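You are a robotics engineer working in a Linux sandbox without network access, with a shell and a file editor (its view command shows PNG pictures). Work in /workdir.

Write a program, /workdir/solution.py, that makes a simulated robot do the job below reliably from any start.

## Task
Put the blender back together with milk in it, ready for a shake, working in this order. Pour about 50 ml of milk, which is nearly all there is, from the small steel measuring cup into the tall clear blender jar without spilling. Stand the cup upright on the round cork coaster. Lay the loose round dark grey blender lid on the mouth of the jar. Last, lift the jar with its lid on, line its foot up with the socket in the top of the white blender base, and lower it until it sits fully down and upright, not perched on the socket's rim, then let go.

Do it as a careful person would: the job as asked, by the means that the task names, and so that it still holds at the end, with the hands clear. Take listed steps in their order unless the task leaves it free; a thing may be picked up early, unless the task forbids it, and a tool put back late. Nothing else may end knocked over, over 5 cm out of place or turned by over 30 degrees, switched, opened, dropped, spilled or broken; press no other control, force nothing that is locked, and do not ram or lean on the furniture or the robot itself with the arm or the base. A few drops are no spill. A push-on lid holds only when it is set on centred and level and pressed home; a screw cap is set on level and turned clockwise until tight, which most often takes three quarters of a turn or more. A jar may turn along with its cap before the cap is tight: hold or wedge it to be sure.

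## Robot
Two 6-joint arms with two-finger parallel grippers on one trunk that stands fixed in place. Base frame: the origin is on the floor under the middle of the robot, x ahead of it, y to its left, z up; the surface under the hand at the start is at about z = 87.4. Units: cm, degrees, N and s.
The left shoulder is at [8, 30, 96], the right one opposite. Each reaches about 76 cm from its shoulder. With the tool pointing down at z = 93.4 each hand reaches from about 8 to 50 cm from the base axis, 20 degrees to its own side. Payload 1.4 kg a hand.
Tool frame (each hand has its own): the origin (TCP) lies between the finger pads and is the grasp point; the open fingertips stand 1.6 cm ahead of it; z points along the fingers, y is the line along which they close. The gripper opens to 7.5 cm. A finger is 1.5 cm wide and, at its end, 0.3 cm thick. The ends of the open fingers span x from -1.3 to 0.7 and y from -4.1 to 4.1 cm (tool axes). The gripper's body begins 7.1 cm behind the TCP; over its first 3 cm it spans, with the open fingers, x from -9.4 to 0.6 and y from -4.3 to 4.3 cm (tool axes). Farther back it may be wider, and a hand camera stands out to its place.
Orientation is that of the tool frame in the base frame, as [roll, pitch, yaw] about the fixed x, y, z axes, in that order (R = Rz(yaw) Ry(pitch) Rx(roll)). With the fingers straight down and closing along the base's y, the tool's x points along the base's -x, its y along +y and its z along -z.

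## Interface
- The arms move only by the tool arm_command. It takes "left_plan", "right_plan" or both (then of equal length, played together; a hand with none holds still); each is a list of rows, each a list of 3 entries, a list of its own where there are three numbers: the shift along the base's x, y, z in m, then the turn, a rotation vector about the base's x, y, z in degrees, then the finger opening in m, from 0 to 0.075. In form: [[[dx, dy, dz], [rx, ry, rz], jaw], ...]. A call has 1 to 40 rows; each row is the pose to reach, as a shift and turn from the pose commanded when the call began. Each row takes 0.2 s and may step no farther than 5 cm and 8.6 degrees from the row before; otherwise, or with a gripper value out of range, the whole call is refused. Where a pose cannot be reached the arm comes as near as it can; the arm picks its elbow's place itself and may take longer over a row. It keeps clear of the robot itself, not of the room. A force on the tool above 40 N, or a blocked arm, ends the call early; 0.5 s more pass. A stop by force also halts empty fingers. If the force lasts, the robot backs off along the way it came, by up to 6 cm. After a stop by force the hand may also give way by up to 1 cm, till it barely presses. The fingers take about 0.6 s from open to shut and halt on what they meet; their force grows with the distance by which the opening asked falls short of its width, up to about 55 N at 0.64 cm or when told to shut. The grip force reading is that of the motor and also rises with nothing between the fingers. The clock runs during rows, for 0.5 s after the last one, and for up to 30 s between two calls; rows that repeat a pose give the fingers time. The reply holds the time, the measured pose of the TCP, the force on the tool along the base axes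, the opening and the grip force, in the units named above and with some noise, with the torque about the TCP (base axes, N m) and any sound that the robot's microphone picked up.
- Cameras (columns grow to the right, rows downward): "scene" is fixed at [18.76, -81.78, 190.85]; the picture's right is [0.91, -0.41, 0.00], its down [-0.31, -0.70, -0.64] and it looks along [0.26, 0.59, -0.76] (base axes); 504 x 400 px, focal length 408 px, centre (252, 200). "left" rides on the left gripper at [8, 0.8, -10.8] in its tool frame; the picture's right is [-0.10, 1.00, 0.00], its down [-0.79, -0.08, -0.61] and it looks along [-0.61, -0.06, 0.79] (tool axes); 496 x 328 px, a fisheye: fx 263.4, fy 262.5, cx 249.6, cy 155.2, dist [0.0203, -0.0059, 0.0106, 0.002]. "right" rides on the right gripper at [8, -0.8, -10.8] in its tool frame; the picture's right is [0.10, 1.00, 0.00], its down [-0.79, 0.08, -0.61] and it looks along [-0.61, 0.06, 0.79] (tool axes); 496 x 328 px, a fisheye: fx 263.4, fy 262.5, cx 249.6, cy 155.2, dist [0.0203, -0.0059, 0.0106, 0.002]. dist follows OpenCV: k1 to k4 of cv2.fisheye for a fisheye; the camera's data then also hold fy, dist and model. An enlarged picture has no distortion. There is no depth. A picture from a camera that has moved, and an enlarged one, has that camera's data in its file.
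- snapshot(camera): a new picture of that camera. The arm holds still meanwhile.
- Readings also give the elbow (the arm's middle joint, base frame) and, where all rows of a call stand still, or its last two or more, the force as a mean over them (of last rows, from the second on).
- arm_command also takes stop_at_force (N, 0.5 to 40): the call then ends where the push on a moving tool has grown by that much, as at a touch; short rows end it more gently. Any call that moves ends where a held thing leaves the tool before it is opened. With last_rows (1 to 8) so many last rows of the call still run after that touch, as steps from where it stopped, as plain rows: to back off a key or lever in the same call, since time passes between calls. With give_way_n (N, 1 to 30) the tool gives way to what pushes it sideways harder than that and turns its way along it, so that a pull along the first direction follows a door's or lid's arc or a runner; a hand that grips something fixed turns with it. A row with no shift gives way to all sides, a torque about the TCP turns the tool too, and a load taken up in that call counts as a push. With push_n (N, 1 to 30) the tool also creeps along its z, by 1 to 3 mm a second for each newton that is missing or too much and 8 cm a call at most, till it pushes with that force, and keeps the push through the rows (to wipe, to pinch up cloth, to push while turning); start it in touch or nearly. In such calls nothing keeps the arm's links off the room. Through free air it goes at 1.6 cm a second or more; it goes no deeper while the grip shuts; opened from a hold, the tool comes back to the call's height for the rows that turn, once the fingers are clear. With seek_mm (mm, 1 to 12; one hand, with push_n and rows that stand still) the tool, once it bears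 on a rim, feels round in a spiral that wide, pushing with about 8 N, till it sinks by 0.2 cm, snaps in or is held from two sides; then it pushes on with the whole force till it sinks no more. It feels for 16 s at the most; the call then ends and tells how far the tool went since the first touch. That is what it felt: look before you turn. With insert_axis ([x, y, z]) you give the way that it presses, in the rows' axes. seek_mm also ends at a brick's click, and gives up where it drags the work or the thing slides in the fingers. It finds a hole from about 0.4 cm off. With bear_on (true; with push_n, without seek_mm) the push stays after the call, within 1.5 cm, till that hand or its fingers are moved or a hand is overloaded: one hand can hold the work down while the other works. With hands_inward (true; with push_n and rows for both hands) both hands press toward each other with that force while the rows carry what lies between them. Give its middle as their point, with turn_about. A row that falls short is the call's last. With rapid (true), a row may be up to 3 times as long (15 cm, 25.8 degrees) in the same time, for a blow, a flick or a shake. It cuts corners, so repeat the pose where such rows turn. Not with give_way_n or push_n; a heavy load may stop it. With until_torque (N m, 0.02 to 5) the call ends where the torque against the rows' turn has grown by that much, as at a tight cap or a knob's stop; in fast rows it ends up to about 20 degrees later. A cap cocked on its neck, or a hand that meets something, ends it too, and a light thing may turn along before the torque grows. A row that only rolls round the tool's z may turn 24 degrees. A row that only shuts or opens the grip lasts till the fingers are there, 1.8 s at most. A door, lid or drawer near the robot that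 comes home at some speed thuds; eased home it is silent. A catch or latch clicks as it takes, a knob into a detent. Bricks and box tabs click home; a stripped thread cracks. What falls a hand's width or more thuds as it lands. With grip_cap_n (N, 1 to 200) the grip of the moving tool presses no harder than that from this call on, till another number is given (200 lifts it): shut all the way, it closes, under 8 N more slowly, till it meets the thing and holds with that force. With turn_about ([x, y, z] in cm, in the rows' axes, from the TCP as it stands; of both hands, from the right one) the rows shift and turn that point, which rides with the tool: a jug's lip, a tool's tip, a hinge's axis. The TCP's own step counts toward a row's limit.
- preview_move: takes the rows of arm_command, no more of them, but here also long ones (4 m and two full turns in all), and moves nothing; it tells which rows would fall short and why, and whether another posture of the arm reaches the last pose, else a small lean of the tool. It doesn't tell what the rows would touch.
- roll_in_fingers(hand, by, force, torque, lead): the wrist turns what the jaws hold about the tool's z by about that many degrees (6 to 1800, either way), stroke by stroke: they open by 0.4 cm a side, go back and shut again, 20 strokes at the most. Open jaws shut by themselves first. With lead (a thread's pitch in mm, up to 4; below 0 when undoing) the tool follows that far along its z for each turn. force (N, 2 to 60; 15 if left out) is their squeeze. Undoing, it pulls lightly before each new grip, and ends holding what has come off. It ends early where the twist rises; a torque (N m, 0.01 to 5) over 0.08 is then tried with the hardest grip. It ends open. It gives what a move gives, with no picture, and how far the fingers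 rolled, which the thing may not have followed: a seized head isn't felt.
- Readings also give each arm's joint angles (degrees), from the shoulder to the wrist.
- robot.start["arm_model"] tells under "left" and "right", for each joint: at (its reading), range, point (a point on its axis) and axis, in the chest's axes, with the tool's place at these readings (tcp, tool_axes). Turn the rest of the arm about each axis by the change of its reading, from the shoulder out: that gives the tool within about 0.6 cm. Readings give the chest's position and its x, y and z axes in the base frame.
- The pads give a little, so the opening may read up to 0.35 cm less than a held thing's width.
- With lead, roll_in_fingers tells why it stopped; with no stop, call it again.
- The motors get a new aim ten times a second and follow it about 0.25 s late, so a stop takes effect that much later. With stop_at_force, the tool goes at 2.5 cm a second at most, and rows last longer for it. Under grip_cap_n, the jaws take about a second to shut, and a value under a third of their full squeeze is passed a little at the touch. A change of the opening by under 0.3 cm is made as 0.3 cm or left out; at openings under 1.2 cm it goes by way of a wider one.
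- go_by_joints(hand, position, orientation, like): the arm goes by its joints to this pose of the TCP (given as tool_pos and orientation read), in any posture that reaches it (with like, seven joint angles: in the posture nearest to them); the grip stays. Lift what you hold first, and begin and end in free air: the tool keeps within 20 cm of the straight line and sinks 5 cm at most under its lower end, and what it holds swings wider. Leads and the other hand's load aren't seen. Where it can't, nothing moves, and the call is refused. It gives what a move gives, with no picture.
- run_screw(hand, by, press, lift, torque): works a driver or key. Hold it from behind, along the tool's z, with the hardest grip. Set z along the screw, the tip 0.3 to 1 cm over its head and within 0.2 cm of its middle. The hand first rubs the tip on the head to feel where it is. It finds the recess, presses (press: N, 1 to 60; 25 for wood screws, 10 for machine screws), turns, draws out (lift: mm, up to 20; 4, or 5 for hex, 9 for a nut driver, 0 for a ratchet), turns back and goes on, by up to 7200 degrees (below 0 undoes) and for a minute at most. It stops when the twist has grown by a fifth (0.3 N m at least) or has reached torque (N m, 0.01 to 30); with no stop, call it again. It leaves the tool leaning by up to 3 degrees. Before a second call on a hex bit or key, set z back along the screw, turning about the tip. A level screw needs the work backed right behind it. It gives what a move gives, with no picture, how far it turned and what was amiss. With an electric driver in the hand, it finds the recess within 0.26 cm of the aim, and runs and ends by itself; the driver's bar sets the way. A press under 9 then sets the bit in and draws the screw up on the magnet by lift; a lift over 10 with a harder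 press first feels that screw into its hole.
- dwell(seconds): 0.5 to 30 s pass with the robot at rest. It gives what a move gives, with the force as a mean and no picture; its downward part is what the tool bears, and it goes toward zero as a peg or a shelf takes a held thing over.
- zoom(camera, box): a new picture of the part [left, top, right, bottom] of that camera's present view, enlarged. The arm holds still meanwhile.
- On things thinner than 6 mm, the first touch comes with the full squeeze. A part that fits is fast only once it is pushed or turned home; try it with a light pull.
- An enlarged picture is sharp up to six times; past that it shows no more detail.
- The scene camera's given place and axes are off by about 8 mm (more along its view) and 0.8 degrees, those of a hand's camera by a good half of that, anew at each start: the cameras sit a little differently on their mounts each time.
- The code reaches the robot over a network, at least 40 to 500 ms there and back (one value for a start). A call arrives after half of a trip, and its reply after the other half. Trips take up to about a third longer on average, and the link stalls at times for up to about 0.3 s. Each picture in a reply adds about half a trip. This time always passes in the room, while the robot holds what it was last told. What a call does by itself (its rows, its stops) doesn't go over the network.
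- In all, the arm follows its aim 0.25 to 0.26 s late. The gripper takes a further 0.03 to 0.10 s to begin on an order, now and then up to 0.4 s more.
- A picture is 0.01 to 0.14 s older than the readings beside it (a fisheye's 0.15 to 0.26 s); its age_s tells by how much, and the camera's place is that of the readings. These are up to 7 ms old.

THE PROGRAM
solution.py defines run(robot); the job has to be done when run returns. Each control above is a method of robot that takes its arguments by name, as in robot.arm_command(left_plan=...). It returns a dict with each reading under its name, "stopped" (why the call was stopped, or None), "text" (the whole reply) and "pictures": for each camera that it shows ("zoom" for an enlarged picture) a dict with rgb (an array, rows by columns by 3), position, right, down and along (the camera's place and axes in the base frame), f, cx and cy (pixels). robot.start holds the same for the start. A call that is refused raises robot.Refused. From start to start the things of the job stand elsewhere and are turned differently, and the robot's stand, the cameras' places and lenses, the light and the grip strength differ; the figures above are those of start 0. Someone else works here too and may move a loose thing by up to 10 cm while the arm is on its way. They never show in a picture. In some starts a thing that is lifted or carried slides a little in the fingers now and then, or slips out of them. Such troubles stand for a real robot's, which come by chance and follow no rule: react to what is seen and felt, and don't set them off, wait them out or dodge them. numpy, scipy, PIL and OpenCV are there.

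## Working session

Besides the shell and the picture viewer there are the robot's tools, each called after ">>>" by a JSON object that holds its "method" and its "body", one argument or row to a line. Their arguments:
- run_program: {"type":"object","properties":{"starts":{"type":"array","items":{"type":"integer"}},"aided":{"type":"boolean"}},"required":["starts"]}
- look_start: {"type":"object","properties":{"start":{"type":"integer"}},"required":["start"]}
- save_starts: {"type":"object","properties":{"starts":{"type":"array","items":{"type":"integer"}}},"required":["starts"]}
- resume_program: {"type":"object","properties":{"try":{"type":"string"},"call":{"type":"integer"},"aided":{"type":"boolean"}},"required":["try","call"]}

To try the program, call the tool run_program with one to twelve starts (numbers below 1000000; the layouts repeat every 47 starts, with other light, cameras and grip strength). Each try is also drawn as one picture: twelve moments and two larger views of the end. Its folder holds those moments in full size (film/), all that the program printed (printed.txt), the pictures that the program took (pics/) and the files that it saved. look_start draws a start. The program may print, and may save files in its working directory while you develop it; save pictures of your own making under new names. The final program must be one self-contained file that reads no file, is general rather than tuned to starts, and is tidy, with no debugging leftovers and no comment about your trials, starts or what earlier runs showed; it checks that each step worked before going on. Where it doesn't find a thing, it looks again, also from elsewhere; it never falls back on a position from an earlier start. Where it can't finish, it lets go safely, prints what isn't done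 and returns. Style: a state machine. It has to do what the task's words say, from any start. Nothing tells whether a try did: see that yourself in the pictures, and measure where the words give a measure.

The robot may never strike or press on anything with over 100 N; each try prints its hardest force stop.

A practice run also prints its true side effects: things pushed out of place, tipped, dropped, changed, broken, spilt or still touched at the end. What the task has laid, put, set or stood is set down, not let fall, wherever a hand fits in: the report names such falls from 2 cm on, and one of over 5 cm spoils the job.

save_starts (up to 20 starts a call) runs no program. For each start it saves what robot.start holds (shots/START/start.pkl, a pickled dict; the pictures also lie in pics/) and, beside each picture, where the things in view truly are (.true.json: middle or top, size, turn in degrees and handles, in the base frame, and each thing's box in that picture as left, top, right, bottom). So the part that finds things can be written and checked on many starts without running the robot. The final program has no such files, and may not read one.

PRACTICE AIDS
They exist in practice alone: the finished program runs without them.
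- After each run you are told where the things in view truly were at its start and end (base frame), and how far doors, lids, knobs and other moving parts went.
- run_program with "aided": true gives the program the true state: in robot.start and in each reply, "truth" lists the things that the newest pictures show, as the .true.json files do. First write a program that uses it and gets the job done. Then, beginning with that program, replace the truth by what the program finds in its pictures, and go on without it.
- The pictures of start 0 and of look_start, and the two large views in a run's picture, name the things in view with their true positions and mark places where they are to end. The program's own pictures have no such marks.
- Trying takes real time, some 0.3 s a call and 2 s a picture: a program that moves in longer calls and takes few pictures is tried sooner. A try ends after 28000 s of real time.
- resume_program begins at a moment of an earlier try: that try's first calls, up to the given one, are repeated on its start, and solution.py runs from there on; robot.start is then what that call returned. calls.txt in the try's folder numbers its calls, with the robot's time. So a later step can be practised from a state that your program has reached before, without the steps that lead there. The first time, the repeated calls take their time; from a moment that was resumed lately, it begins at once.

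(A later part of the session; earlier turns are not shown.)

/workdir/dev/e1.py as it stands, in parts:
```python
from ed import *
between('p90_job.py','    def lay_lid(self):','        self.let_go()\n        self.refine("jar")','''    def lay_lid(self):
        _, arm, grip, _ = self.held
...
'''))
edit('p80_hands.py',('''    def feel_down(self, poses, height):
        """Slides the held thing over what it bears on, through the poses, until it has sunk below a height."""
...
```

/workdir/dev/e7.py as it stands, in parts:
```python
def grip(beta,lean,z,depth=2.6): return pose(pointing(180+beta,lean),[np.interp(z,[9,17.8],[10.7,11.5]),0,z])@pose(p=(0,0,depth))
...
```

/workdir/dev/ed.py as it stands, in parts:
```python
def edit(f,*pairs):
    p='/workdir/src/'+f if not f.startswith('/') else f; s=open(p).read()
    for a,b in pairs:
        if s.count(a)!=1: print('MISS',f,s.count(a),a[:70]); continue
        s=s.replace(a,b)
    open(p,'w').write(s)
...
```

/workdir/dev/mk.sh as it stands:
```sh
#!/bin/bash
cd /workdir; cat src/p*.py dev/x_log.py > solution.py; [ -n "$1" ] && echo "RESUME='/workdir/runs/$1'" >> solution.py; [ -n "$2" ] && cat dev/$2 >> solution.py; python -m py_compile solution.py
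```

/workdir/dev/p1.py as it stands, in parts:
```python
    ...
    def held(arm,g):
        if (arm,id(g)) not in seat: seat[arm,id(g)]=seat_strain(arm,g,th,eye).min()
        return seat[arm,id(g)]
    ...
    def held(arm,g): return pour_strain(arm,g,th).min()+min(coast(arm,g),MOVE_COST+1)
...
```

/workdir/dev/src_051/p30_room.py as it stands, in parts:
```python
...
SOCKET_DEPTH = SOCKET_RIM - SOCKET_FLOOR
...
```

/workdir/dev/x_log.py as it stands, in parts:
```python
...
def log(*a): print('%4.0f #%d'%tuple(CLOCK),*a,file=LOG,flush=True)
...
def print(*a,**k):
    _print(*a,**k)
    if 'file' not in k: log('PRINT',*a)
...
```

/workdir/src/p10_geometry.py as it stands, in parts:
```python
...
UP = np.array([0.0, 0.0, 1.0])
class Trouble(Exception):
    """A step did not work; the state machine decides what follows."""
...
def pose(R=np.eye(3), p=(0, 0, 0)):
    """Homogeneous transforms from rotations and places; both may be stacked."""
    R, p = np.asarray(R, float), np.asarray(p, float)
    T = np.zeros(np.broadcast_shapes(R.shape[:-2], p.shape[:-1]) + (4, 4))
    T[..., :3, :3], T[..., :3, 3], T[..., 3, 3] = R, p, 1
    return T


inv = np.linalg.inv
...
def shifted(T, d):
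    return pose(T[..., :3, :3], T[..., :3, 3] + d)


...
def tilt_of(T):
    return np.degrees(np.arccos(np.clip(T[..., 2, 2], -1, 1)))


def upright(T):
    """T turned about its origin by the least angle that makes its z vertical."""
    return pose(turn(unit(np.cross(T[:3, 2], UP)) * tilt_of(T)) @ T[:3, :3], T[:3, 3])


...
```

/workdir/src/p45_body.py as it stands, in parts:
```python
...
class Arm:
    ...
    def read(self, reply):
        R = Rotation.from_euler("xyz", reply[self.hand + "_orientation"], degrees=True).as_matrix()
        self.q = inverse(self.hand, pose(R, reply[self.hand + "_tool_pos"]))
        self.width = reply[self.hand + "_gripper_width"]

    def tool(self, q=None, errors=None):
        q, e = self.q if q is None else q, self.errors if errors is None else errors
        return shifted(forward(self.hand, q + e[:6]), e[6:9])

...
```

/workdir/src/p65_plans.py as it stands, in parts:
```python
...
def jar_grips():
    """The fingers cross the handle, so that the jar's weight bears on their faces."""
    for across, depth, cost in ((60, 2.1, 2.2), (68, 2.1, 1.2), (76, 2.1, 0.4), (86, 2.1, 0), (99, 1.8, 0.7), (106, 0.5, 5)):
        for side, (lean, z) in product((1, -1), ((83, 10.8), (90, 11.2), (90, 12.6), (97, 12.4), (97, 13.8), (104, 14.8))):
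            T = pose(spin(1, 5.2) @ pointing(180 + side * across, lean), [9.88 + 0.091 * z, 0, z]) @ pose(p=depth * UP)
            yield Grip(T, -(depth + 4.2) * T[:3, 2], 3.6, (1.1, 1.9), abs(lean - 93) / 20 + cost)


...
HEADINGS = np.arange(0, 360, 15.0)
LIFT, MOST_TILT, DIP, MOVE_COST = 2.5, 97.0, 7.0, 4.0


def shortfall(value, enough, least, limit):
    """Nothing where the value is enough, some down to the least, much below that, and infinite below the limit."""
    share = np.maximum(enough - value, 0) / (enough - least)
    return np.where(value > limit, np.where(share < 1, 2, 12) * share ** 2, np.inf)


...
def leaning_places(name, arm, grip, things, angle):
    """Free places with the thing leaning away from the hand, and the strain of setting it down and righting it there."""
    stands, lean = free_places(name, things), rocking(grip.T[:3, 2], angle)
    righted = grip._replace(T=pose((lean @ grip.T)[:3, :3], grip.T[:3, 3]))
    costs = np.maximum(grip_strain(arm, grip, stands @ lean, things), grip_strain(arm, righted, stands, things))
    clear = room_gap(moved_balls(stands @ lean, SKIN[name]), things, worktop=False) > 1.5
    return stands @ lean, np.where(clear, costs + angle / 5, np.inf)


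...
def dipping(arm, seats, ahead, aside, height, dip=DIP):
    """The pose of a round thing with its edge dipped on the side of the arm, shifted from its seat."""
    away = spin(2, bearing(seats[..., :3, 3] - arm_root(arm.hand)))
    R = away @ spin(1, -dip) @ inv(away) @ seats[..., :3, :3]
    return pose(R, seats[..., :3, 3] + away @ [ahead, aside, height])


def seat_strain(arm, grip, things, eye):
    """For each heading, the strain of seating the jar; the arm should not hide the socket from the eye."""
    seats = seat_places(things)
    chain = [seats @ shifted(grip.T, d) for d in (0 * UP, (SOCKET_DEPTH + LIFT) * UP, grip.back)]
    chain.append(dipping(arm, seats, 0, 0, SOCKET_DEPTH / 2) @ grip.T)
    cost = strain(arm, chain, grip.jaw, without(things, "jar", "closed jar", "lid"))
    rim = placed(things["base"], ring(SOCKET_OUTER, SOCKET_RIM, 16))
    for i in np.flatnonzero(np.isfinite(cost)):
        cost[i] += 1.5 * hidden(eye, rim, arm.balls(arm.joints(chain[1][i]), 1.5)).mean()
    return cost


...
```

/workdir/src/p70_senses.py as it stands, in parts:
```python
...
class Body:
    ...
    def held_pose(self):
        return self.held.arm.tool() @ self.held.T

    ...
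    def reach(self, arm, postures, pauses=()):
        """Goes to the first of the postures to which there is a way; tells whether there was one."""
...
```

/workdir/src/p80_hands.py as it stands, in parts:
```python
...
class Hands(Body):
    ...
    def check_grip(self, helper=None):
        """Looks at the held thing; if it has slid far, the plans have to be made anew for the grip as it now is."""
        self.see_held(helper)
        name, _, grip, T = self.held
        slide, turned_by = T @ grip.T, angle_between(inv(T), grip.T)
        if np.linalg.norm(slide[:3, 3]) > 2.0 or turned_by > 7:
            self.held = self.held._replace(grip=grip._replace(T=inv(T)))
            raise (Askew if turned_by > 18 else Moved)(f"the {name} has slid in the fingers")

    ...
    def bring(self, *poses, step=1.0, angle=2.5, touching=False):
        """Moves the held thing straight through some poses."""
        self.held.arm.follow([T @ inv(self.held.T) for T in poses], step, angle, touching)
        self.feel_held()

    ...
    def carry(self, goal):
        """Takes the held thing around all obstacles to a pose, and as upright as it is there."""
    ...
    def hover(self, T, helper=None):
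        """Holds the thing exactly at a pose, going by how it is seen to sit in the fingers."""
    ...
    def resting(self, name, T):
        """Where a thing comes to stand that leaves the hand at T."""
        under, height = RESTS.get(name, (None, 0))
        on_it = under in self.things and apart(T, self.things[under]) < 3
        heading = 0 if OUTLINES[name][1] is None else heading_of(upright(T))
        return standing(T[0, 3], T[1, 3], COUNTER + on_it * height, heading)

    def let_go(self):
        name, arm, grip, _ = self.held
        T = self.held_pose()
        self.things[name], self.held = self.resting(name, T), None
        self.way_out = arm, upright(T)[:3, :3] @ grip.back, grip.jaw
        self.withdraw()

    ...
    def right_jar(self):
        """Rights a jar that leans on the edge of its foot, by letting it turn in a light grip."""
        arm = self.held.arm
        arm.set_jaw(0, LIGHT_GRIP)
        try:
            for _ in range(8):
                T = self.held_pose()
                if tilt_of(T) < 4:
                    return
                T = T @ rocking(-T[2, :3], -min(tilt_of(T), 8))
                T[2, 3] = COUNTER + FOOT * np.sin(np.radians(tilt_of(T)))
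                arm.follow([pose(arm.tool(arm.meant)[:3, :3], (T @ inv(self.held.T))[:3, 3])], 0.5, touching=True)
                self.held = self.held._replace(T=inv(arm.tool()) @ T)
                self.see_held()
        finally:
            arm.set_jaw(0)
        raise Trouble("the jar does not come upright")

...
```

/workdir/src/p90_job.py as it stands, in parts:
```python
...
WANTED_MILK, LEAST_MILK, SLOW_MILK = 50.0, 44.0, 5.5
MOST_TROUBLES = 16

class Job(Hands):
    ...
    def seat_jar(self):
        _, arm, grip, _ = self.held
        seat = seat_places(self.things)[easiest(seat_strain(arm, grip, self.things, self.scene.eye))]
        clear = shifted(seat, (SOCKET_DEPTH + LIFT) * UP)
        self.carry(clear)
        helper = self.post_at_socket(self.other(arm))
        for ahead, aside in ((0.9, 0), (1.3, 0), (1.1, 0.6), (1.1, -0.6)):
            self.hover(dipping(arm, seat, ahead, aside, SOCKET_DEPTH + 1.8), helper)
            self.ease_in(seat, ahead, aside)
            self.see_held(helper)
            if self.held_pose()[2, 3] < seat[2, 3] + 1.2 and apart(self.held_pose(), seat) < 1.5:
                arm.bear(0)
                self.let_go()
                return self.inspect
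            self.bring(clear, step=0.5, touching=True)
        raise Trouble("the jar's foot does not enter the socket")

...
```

```bash
cd /workdir/dev; export OMP_NUM_THREADS=1; python - <<'E'
from ed import *
edit('p65_plans.py',
("((60, 2.1, 2.2), (68, 2.1, 1.2), (76, 2.1, 0.4), (86, 2.1, 0), (99, 1.8, 0.7), (106, 0.5, 5))","((60, 2.1, 7), (68, 2.1, 3.4), (76, 2.1, 1.2), (86, 2.1, 0), (99, 1.8, 0.9), (106, 0.5, 5))"),
('''    chain = [seats @ shifted(grip.T, d) for d in (0 * UP, (SOCKET_DEPTH + LIFT) * UP, grip.back)]
    chain.append(dipping(arm, seats, 0, 0, SOCKET_DEPTH / 2) @ grip.T)
''','''    way = [before_seat(arm, seats), dipping(arm, seats, 1.1, 0, OVER_RIM), dipping(arm, seats, 0, 0, 1.5), seats]
    chain = [T @ grip.T for T in way] + [seats @ shifted(grip.T, grip.back)]
'''),
('''def seat_strain(''','''def before_seat(arm, seats):
    """Where the jar waits, upright, before it goes into the socket; right above that it would be out of reach."""
    return dipping(arm, seats, -3, 0, SOCKET_DEPTH + LIFT, 0)


def seat_strain('''),
("LIFT, MOST_TILT, DIP, MOVE_COST = 2.5, 97.0, 7.0, 4.0\n","LIFT, OVER_RIM, MOST_TILT, DIP, MOVE_COST = 2.5, SOCKET_DEPTH + 1.8, 97.0, 7.0, 4.0\n"),
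('''def shortfall(''','''def regripped(grip, T):
    """The grip with the tool at another pose on the thing."""
    return grip._replace(T=T, back=T[:3, :3] @ grip.T[:3, :3].T @ grip.back)


def shortfall('''),
("righted = grip._replace(T=pose((lean @ grip.T)[:3, :3], grip.T[:3, 3]))","righted = regripped(grip, pose((lean @ grip.T)[:3, :3], grip.T[:3, 3]))"))
edit('p80_hands.py',
("self.held._replace(grip=grip._replace(T=inv(T)))","self.held._replace(grip=regripped(grip, inv(T)))"),
('''        name, arm, grip, _ = self.held
        T = self.held_pose()
        self.things[name], self.held = self.resting(name, T), None
        self.way_out = arm, upright(T)[:3, :3] @ grip.back, grip.jaw
''','''        name, arm, grip, _ = self.held
        self.things[name], self.held = self.resting(name, self.held_pose()), None
        self.way_out = arm, regripped(grip, arm.tool()).back, grip.jaw
'''),
('''            for _ in range(8):
                T = self.held_pose()
                if tilt_of(T) < 4:
                    return
''','''            for _ in range(8):
                T = self.held_pose()
                if tilt_of(T) < 7:
                    break
'''),
('''        raise Trouble("the jar does not come upright")''','''        if tilt_of(self.held_pose()) > 14:
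            raise Trouble("the jar does not come upright")'''))
edit('p90_job.py',
('''        clear = shifted(seat, (SOCKET_DEPTH + LIFT) * UP)
        self.carry(clear)
''','''        self.carry(before_seat(arm, seat))
'''),
('''            self.hover(dipping(arm, seat, ahead, aside, SOCKET_DEPTH + 1.8), helper)
''','''            self.hover(dipping(arm, seat, ahead, aside, OVER_RIM), helper)
'''),
("            self.bring(clear, step=0.5, touching=True)\n","            self.bring(dipping(arm, seat, 0, 0, OVER_RIM + 0.7), step=0.5, touching=True)\n"),
("MOST_TROUBLES = 16","MOST_TROUBLES = 24"))
E
timeout 550 python p2.py "range(0,47,2)"
```

```text
0 cup(54,-33,-173) [0.0 r hdl52] co0.0 |jar(48,-9,63) [4.6 l b86/l90/z13](48,-18,90) [0.1 r b87/l97/z14] |lid [0.1 r hdl52] 5s
2 cup(47,-26,155) [0.5 r hdl58] co0.2 |jar(51,2,-93) [4.8 l b-86/l90/z13](44,6,-90) [0.5 r b-87/l97/z14] |lid [4.7 r hdl52](44,-18,30) [0.1 l hdl52] 5s
4 cup(47,-21,-3) [6.6 r rim45](44,-18,-105) [0.5 r hdl58] co0.2 |jar(51,1,-92) [4.8 l b-86/l90/z13](44,6,-90) [0.5 r b-87/l97/z14] |lid [4.7 r hdl52](44,-18,30) [0.1 l hdl52] 7s
6 cup(49,-18,174) [0.2 r hdl52] co0.0 |jar(50,-1,162) [4.9 r b86/l90/z13](44,-8,135) [0.5 r b87/l97/z13] |lid [0.1 r hdl52] 4s
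8 cup(44,-19,7) [6.5 r rim45](44,-18,-105) [0.5 r hdl58] co0.2 |jar(52,0,0) [6.7 r b-99/l89/z13](44,6,-75) [1.4 r b-87/l97/z14] |lid [4.7 r hdl52](44,-18,30) [0.1 l hdl52] 6s
10 cup(48,-34,34) [10.3 r rim45](44,-34,120) [4.2 r hdl15](44,-34,150) [0.0 r hdl52] co0.0 |jar(49,-12,167) [4.8 r b86/l90/z13](44,-14,120) [0.5 r b87/l97/z13] |lid [0.1 r hdl52] 8s
12 cup(41,-25,-75) [6.1 r rim25](44,-24,-150) [0.0 r hdl52] co0.0 |jar(48,-11,178) [1.9 r b76/l91/z13] |lid [0.7 r hdl52] 3s
14 cup(48,-30,-170) [0.0 r hdl52] co0.0 |jar(49,-16,-174) [4.5 l b-86/l90/z13](44,-14,165) [0.2 r b86/l90/z11] |lid [0.1 r hdl52] 5s
16 cup(55,-24,136) [1.0 l hdl58] co0.2 |jar(51,-3,167) [4.5 r b86/l90/z13](44,-8,135) [0.1 r b87/l97/z13] |lid [0.1 r hdl52] 5s
18 cup(49,-24,-73) [6.0 r rim45](48,-24,-150) [0.0 r hdl52] co0.0 |jar(43,-9,-7) [4.2 r b-100/l96/z14] |lid [0.1 r hdl52] 3s
20 cup(57,-29,-178) [0.0 r hdl52] co0.0 |jar(50,-12,172) [5.6 r b76/l91/z13](44,-14,105) [0.1 r b86/l90/z11] |lid [0.1 r hdl52] 4s
22 cup(46,-30,104) [6.2 r rim25](48,-28,150) [0.1 r hdl52] co0.0 |jar(52,-5,0) [6.1 r b-99/l89/z13](44,-8,-75) [0.1 r b-87/l97/z14] |lid [0.1 r hdl52] 6s
24 cup(56,-30,-173) [0.0 r hdl52] co0.0 |jar(52,-15,0) [11.2 r b-105/l82/z11](48,-18,-90) [0.7 r b-87/l97/z14] |lid [0.1 r hdl52] 4s
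26 cup(41,-24,64) [6.6 r rim25](44,-24,120) [0.5 l hdl58] co0.2 |jar(52,0,0) [7.0 r b-99/l89/z13](44,6,-90) [1.6 r b-77/l98/z14] |lid [4.7 r hdl52](44,-18,30) [0.1 l hdl52] 7s
28 cup(43,-32,10) [6.9 r rim25](48,-34,-120) [0.5 r hdl52] co0.0 |jar(51,-15,106) [4.4 r b86/l90/z13](48,-18,120) [0.1 r b87/l97/z14] |lid [0.1 r hdl52] 5s
30 cup(42,-28,-1) [6.1 r rim25](44,-28,-120) [0.0 r hdl52] co0.0 |jar(47,-8,-95) [1.1 r b-87/l97/z14] |lid [1.0 r hdl52] 3s
32 cup(43,-21,-3) [6.9 r rim25](44,-24,-105) [0.8 r hdl52] co0.0 |jar(47,-8,86) [4.3 r b86/l90/z13](44,-8,135) [0.1 r b87/l97/z13] |lid [0.1 r hdl52] 6s
34 cup(53,-23,175) [0.0 r hdl52] co0.0 |jar(51,-3,-166) [5.1 l b-87/l97/z14](44,-8,-105) [0.1 r b-86/l90/z11] |lid [0.1 r hdl52] 4s
36 cup(52,-28,-93) [6.0 r rim45](52,-28,-165) [0.0 r hdl52] co0.0 |jar(42,-10,0) [4.8 l b86/l90/z13](48,-18,90) [0.1 r b87/l97/z14] |lid [0.1 r hdl52] 6s
38 cup(49,-19,-145) [4.0 r hdl15](48,-18,165) [0.0 l hdl52] co0.0 |jar(43,10,92) [1.1 r b87/l97/z13] |lid [4.7 r hdl52](44,-18,0) [0.1 l hdl52] 4s
40 cup(43,-31,88) [6.1 r rim45](44,-28,150) [0.0 r hdl52] co0.0 |jar(44,-4,-3) [6.0 l b99/l89/z13](48,-18,90) [0.5 r b87/l97/z14] |lid [0.1 r hdl52] 6s
42 cup(47,-26,164) [0.0 r hdl52] co0.0 |jar(47,-10,0) [4.3 r b-100/l96/z14] |lid [0.5 r hdl52] 2s
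44 cup(54,-18,-126) [2.1 r hdl58] co1.2 |jar(46,-3,2) [5.9 l b99/l89/z13](48,-18,90) [0.4 r b87/l97/z14] |lid [0.1 r hdl52] 4s
46 cup(44,-30,-11) [6.0 r rim45](44,-28,-120) [0.0 r hdl52] co0.0 |jar(48,-6,-173) [4.4 l b-86/l90/z13](44,-8,-105) [0.1 r b-86/l90/z11] |lid [0.1 r hdl52] 6s
```

```bash
cd /workdir/dev; ./mk.sh 051_start33/state448.pkl
```

```text
(no output)
```

>>> {"method": "resume_program", "body": {
  "try": "051_start33",
  "call": 448,
  "aided": true
}}

```text
start 33: the program ran to its end; ended at 995 s after 160 calls; force stops 0; side effects: none; picture: runs/053_start33/film.png
truly, at the start (base frame, cm): measuring cup middle [44.5, -21.6, 94.0], turned 37.0 degrees; blender jar middle [48.8, 1.8, 102.4], turned -175.0 degrees; cork coaster middle [52.1, 23.2, 91.6], turned -19.0 degrees; blender jar lid middle [50.0, -40.0, 93.5], turned -180.0 degrees; blender base jar seat top [76.5, -16.5, 104.9], turned -80.0 degrees; knotted salt sachet middle [47.5, 48.5, 95.5], turned 180.0 degrees; pot cupboard right door middle [39.9, 37.1, 48.7], turned to 0.0 degrees (shut 0.0, open 100.0); kettle switch middle [69.4, -31.0, 95.2], turned to 0.0 degrees (shut 0.0, open 14.0); broccoli floret middle [70.2, 20.8, 100.8], turned -107.0 degrees; broccoli floret middle [68.3, 15.1, 101.3], turned -31.0 degrees; broccoli floret middle [68.2, 18.7, 105.2], turned -104.0 degrees; broccoli floret middle [70.7, 17.2, 97.1], turned 115.0 degrees; crumpled freezer bag middle [57.0, 64.0, 93.1], turned 180.0 degrees; blender base dial middle [66.7, -18.2, 98.4], turned to 0.0 degrees (shut 0.0, open 140.0); coffee carafe middle [46.1, -76.3, 104.2], turned 138.0 degrees; broccoli floret middle [71.4, 13.5, 96.0], turned -87.0 degrees
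truly, at the end (base frame, cm): measuring cup middle [48.4, 25.4, 94.5], turned 149.0 degrees; blender jar middle [74.5, -18.1, 115.9], turned 42.0 degrees; cork coaster middle [52.2, 23.2, 91.6], turned -19.0 degrees; blender jar lid middle [76.5, -16.3, 128.4], turned -156.0 degrees; aluminium dutch pot lid middle [-7.3, -66.5, 104.8], turned -155.0 degrees; aluminium dutch pot middle [-7.3, -66.5, 97.7], turned -155.0 degrees; knotted salt sachet middle [47.5, 48.5, 95.5], turned 180.0 degrees; coffee carafe middle [46.1, -76.3, 104.2], turned 138.0 degrees
truly, parts that move: pot cupboard right door turns from 0 (shut) to 100 (open) degrees: 0 at the start, 0 to 0 on the way, 0 at the end; kettle switch turns from 0 (shut) to 14 (open) degrees: 0 at the start, 0 to 0 on the way, 0 at the end; blender base dial turns from 0 (shut) to 140 (open) degrees: 0 at the start, 0 to 0 on the way, 0 at the end; kettle lid turns from 0 (shut) to 82 (open) degrees: -0 at the start, -0 to -0 on the way, -0 at the end; breakfast top drawer slides from 0 (shut) to 400 (open) mm: 0 at the start, 0 to 0 on the way, 0 at the end; coffee maker brew button slides from 0 (shut) to 3 (open) mm: -0 at the start, -0 to -0 on the way, -0 at the end
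free_hand: the closed jar has slid in the fingers
take_jar: the closed jar is not where the hand went for it
The blender is ready.
```

```bash
cd /workdir; grep -v "^.\{0,12\}\(fit\|missing\)" runs/053_start33/log.txt | cut -c1-175 | grep -v "== recover" | tail -n +5 | head -60; dev/mk.sh
```

```text
 724 #459 == free_hand real 45 cpu 9 pics 7
 724 #462 held closed jar (47.25,-0.47,101.87 h-112.3 t37.7) d [ 0.1 -0.2 -0.2] [-0.9  0.1 -1.5] [0.52 0.06] w 1.74 F 57.2 TRUE [51.6, -1.1, 112.0] y68.0 t38 z95.9 L2
 735 #468 held closed jar (45.94,-7.62,96.14 h-98.9 t41.5) d [-0.15  0.02  0.1 ] [0.5 0.2 0.1] [0.6  0.08] w 1.71 F 57.1 TRUE [50.9, -7.1, 105.9] y81.0 t41 z89.8 L3
 735 #470 held closed jar (45.95,-7.63,96.10 h-99.1 t41.5) d [ 0.01 -0.01 -0.05] [-0.1 -0.  -0.2] [0.59 0.08] w 1.71 F 57.1 TRUE [50.9, -7.1, 105.8] y81.0 t41 z89.8 L4
 747 #473 held closed jar (46.20,-7.32,96.89 h-97.1 t40.4) d [0.02 0.03 0.03] [ 0.1  0.1 -0.1] [0.62 0.07] w 1.71 F 57.0 TRUE [51.0, -6.8, 106.7] y83.0 t40 z90.7 L5
 759 #479 lowered [-0.22 -0.14 -0.63]
 760 #480 closed 1.74 F 18.6
 763 #483 held closed jar (45.68,-7.01,93.81 h-102.3 t34.9) d [-0.03  0.7  -0.22] [ 1.2  2.3 -2.8] [0.5  0.11] w 1.74 F 18.0 TRUE [49.8, -7.7, 104.1] y77.0 t35 z88.3 L6
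 771 #486 held closed jar (45.32,-7.03,93.54 h-105.8 t29.3) d [-0.04  0.1  -0.03] [-0.2  2.5 -2. ] [0.5  0.17] w 1.74 F 19.0 TRUE [48.5, -8.4, 104.1] y73.0 t30 z88.8 L7
 778 #489 held closed jar (45.03,-7.21,93.07 h-109.0 t23.4) d [-0.02 -0.1  -0.08] [ 0.1  2.2 -2. ] [0.53 0.18] w 1.74 F 18.2 TRUE [47.2, -9.0, 104.0] y70.0 t23 z89.3 L8
 787 #492 held closed jar (44.95,-6.81,92.62 h-112.4 t17.6) d [ 0.14  0.44 -0.06] [ 1.   2.3 -2.5] [0.57 0.2 ] w 1.74 F 18.8 TRUE [45.9, -9.3, 103.7] y67.0 t18 z89.8 L9
 795 #495 held closed jar (44.90,-6.54,92.25 h-116.7 t12.7) d [0.1  0.29 0.05] [ 1.7  3.1 -3.8] [0.56 0.18] w 1.74 F 19.1 TRUE [44.7, -9.6, 103.4] y63.0 t13 z90.4 L10
 803 #498 held closed jar (45.02,-6.21,91.91 h-121.6 t8.7) d [0.22 0.31 0.12] [ 2.7  3.4 -4.6] [0.61 0.23] w 1.74 F 18.9 TRUE [43.7, -9.7, 103.1] y59.0 t9 z90.9 L11
 810 #501 held closed jar (45.12,-5.77,91.84 h-126.6 t7.1) d [0.15 0.41 0.39] [ 4.9  4.2 -4.9] [0.6  0.19] w 1.74 F 18.3 TRUE [43.0, -9.5, 102.9] y53.0 t7 z90.8 L12
 817 #504 held closed jar (45.28,-5.30,91.95 h-130.6 t7.0) d [0.18 0.44 0.55] [ 6.2  3.3 -3.9] [0.59 0.2 ] w 1.74 F 18.3 TRUE [42.9, -9.2, 102.8] y49.0 t7 z90.6 L13
 824 #505 closed 1.71 F 56.6
 829 #510 refine closed jar True (44.54,-5.12,91.40 h-130.3 t0.0) d [-0.74  0.19  0.  ] [0.72 0.12] TRUE [42.0, -8.0, 102.4] y60.0 t0 z91.4 L14
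 832 #511 == take_jar real 342 cpu 68 pics 35
 832 #512 refine closed jar True (44.54,-5.11,91.40 h-131.1 t0.0) d [0.   0.01 0.  ] [0.71] TRUE [42.0, -8.0, 102.4] y60.0 t0 z91.4 L15
 832 #513 refine base True (77.78,-15.84,91.40 h0.0 t0.0) d [-0.  0.  0.] [0.62] TRUE [76.5, -16.5, 104.9] y-80.0 tNone z0 L16
 832 #513 plan closed jar 3.9 right b-60/l93/z11 None
 852 #522 PRINT take_jar: the closed jar is not where the hand went for it
 857 #524 == take_jar real 410 cpu 77 pics 44
 857 #525 refine closed jar True (44.52,-5.12,91.40 h-118.9 t0.0) d [-0.   -0.02  0.  ] [0.71] TRUE [42.0, -8.0, 102.4] y60.0 t0 z91.4 L19
 857 #526 refine base True (77.78,-15.84,91.40 h0.0 t0.0) d [ 0. -0.  0.] [0.62] TRUE [76.5, -16.5, 104.9] y-80.0 tNone z0 L20
 857 #526 plan closed jar 1.8 right b-68/l92/z11 None
 881 #540 closed 1.51 F 57.4
 884 #545 held closed jar (44.75,-6.05,93.45 h-119.3 t1.6) d [-0.01 -0.17  0.05] [-0.7 -0.5  0.4] [0.58 0.18] w 1.51 F 56.5 TRUE [42.1, -8.7, 104.5] y60.0 t2 z93.1 L21
 892 #547 == seat_jar real 487 cpu 86 pics 53
 892 #550 held closed jar (44.43,-5.40,93.47 h-118.8 t0.6) d [-0.1  -0.02 -0.  ] [-0.1  0.3  0.4] [0.58 0.17] w 1.51 F 56.7 TRUE [42.0, -8.3, 104.5] y60.0 t1 z93.3 L22
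 902 #555 held closed jar (51.93,-7.48,99.60 h-121.4 t0.5) d [-0.14 -0.04 -0.24] [-0.6  0.3 -0.1] [0.55 0.13] w 1.51 F 56.6 TRUE [49.3, -10.2, 110.6] y58.0 t1 z99.5 L23
 912 #561 held closed jar (62.84,-10.24,108.14 h-125.0 t1.0) d [-0.04  0.18 -0.08] [0.1 0.1 0.3] [0.54 0.12] w 1.51 F 57.0 TRUE [60.3, -12.9, 119.2] y54.0 t1 z107.9 L24
 922 #567 held closed jar (74.18,-15.80,110.56 h-132.8 t0.9) d [-0.28  0.51  0.02] [ 1.3 -0.   1.4] [0.56 0.14] w 1.51 F 56.9 TRUE [71.5, -19.1, 121.4] y44.0 t1 z110.2 L25
 922 #570 held closed jar (74.17,-15.81,110.50 h-133.1 t0.8) d [-0.01 -0.01 -0.06] [-0.1 -0.  -0.3] [0.58 0.14] w 1.51 F 56.9 TRUE [71.6, -19.1, 121.3] y44.0 t1 z110.0 L26
 941 #574 helper True [ 0.15 -0.3  -0.39] eye [ 50.  19. 114.] base (77.78,-15.84,91.40 h0.0 t0.0) [0.6  0.11] L27
 941 #577 held closed jar (74.39,-16.13,109.97 h-133.4 t1.7) d [ 0.22 -0.32 -0.53] [ 0.4  0.8 -0.3] [0.59 0.22] w 1.51 F 57.5 TRUE [71.6, -19.1, 121.1] y44.0 t2 z109.8 L28
 952 #584 held closed jar (78.85,-16.39,109.49 h-135.4 t7.0) d [ 0.3  -0.66  0.14] [-1.1 -0.8 -0.8] [0.59 0.32] w 1.51 F 57.3 TRUE [74.1, -18.6, 120.5] y43.0 t6 z108.3 L29
 966 #595 held closed jar (77.96,-16.07,104.63 h-135.7 t2.0) d [ 0.07 -0.19 -0.27] [ 0.2  0.5 -0.1] [0.57 0.27] w 1.51 F 57.0 TRUE [74.2, -18.5, 116.0] y43.0 t2 z104.6 L30
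 979 #601 == inspect real 636 cpu 127 pics 80
 994 #606 refine cup True (53.06,23.59,91.90 h149.7 t0.0) d [-0.    0.02  0.  ] [0.67] TRUE [48.4, 25.4, 94.5] y149.0 t0 z91.9 L31
 994 #607 refine coaster True (53.30,23.47,91.40 h0.0 t0.0) d [ 0.03 -0.04  0.  ] [0.83] TRUE [52.2, 23.2, 91.6] y-19.0 t0 z91.4 L32
 994 #608 see_askew closed jar True (77.83,-15.88,104.60 h-135.8 t0.5) d [ 0.    0.26 -0.3 ] [0.56] TRUE [74.5, -18.1, 115.9] y42.0 t0 z104.9 L33
 994 #608 PRINT The blender is ready.
```

```bash
cd /workdir/dev; python - <<'E'
from ed import *
edit('p80_hands.py',("if tilt_of(T) < 7:","if tilt_of(T) < 10:"))
E
./mk.sh; cat > tally.py <<'E'
import sys,glob,re
for f in sorted(glob.glob('/workdir/runs/%s_*/log.txt'%sys.argv[1])):
    s=open(f).read(); print('--',f[14:-8],' '.join(re.findall(r'plan \w+ ?\w* (\S+ \w)\w+ (\S+)',s) and [a+':'+b for a,b in re.findall(r'plan (?:closed )?\w+ (\S+ \w)\w+ (\S+)',s)]))
    for l in s.split('\n'):
        if re.search('PRINT|STOPPED|SOUND',l) and 'ready' not in l and 'About' not in l: print('    ',l[:120])
E
```

```text
(no output)
```

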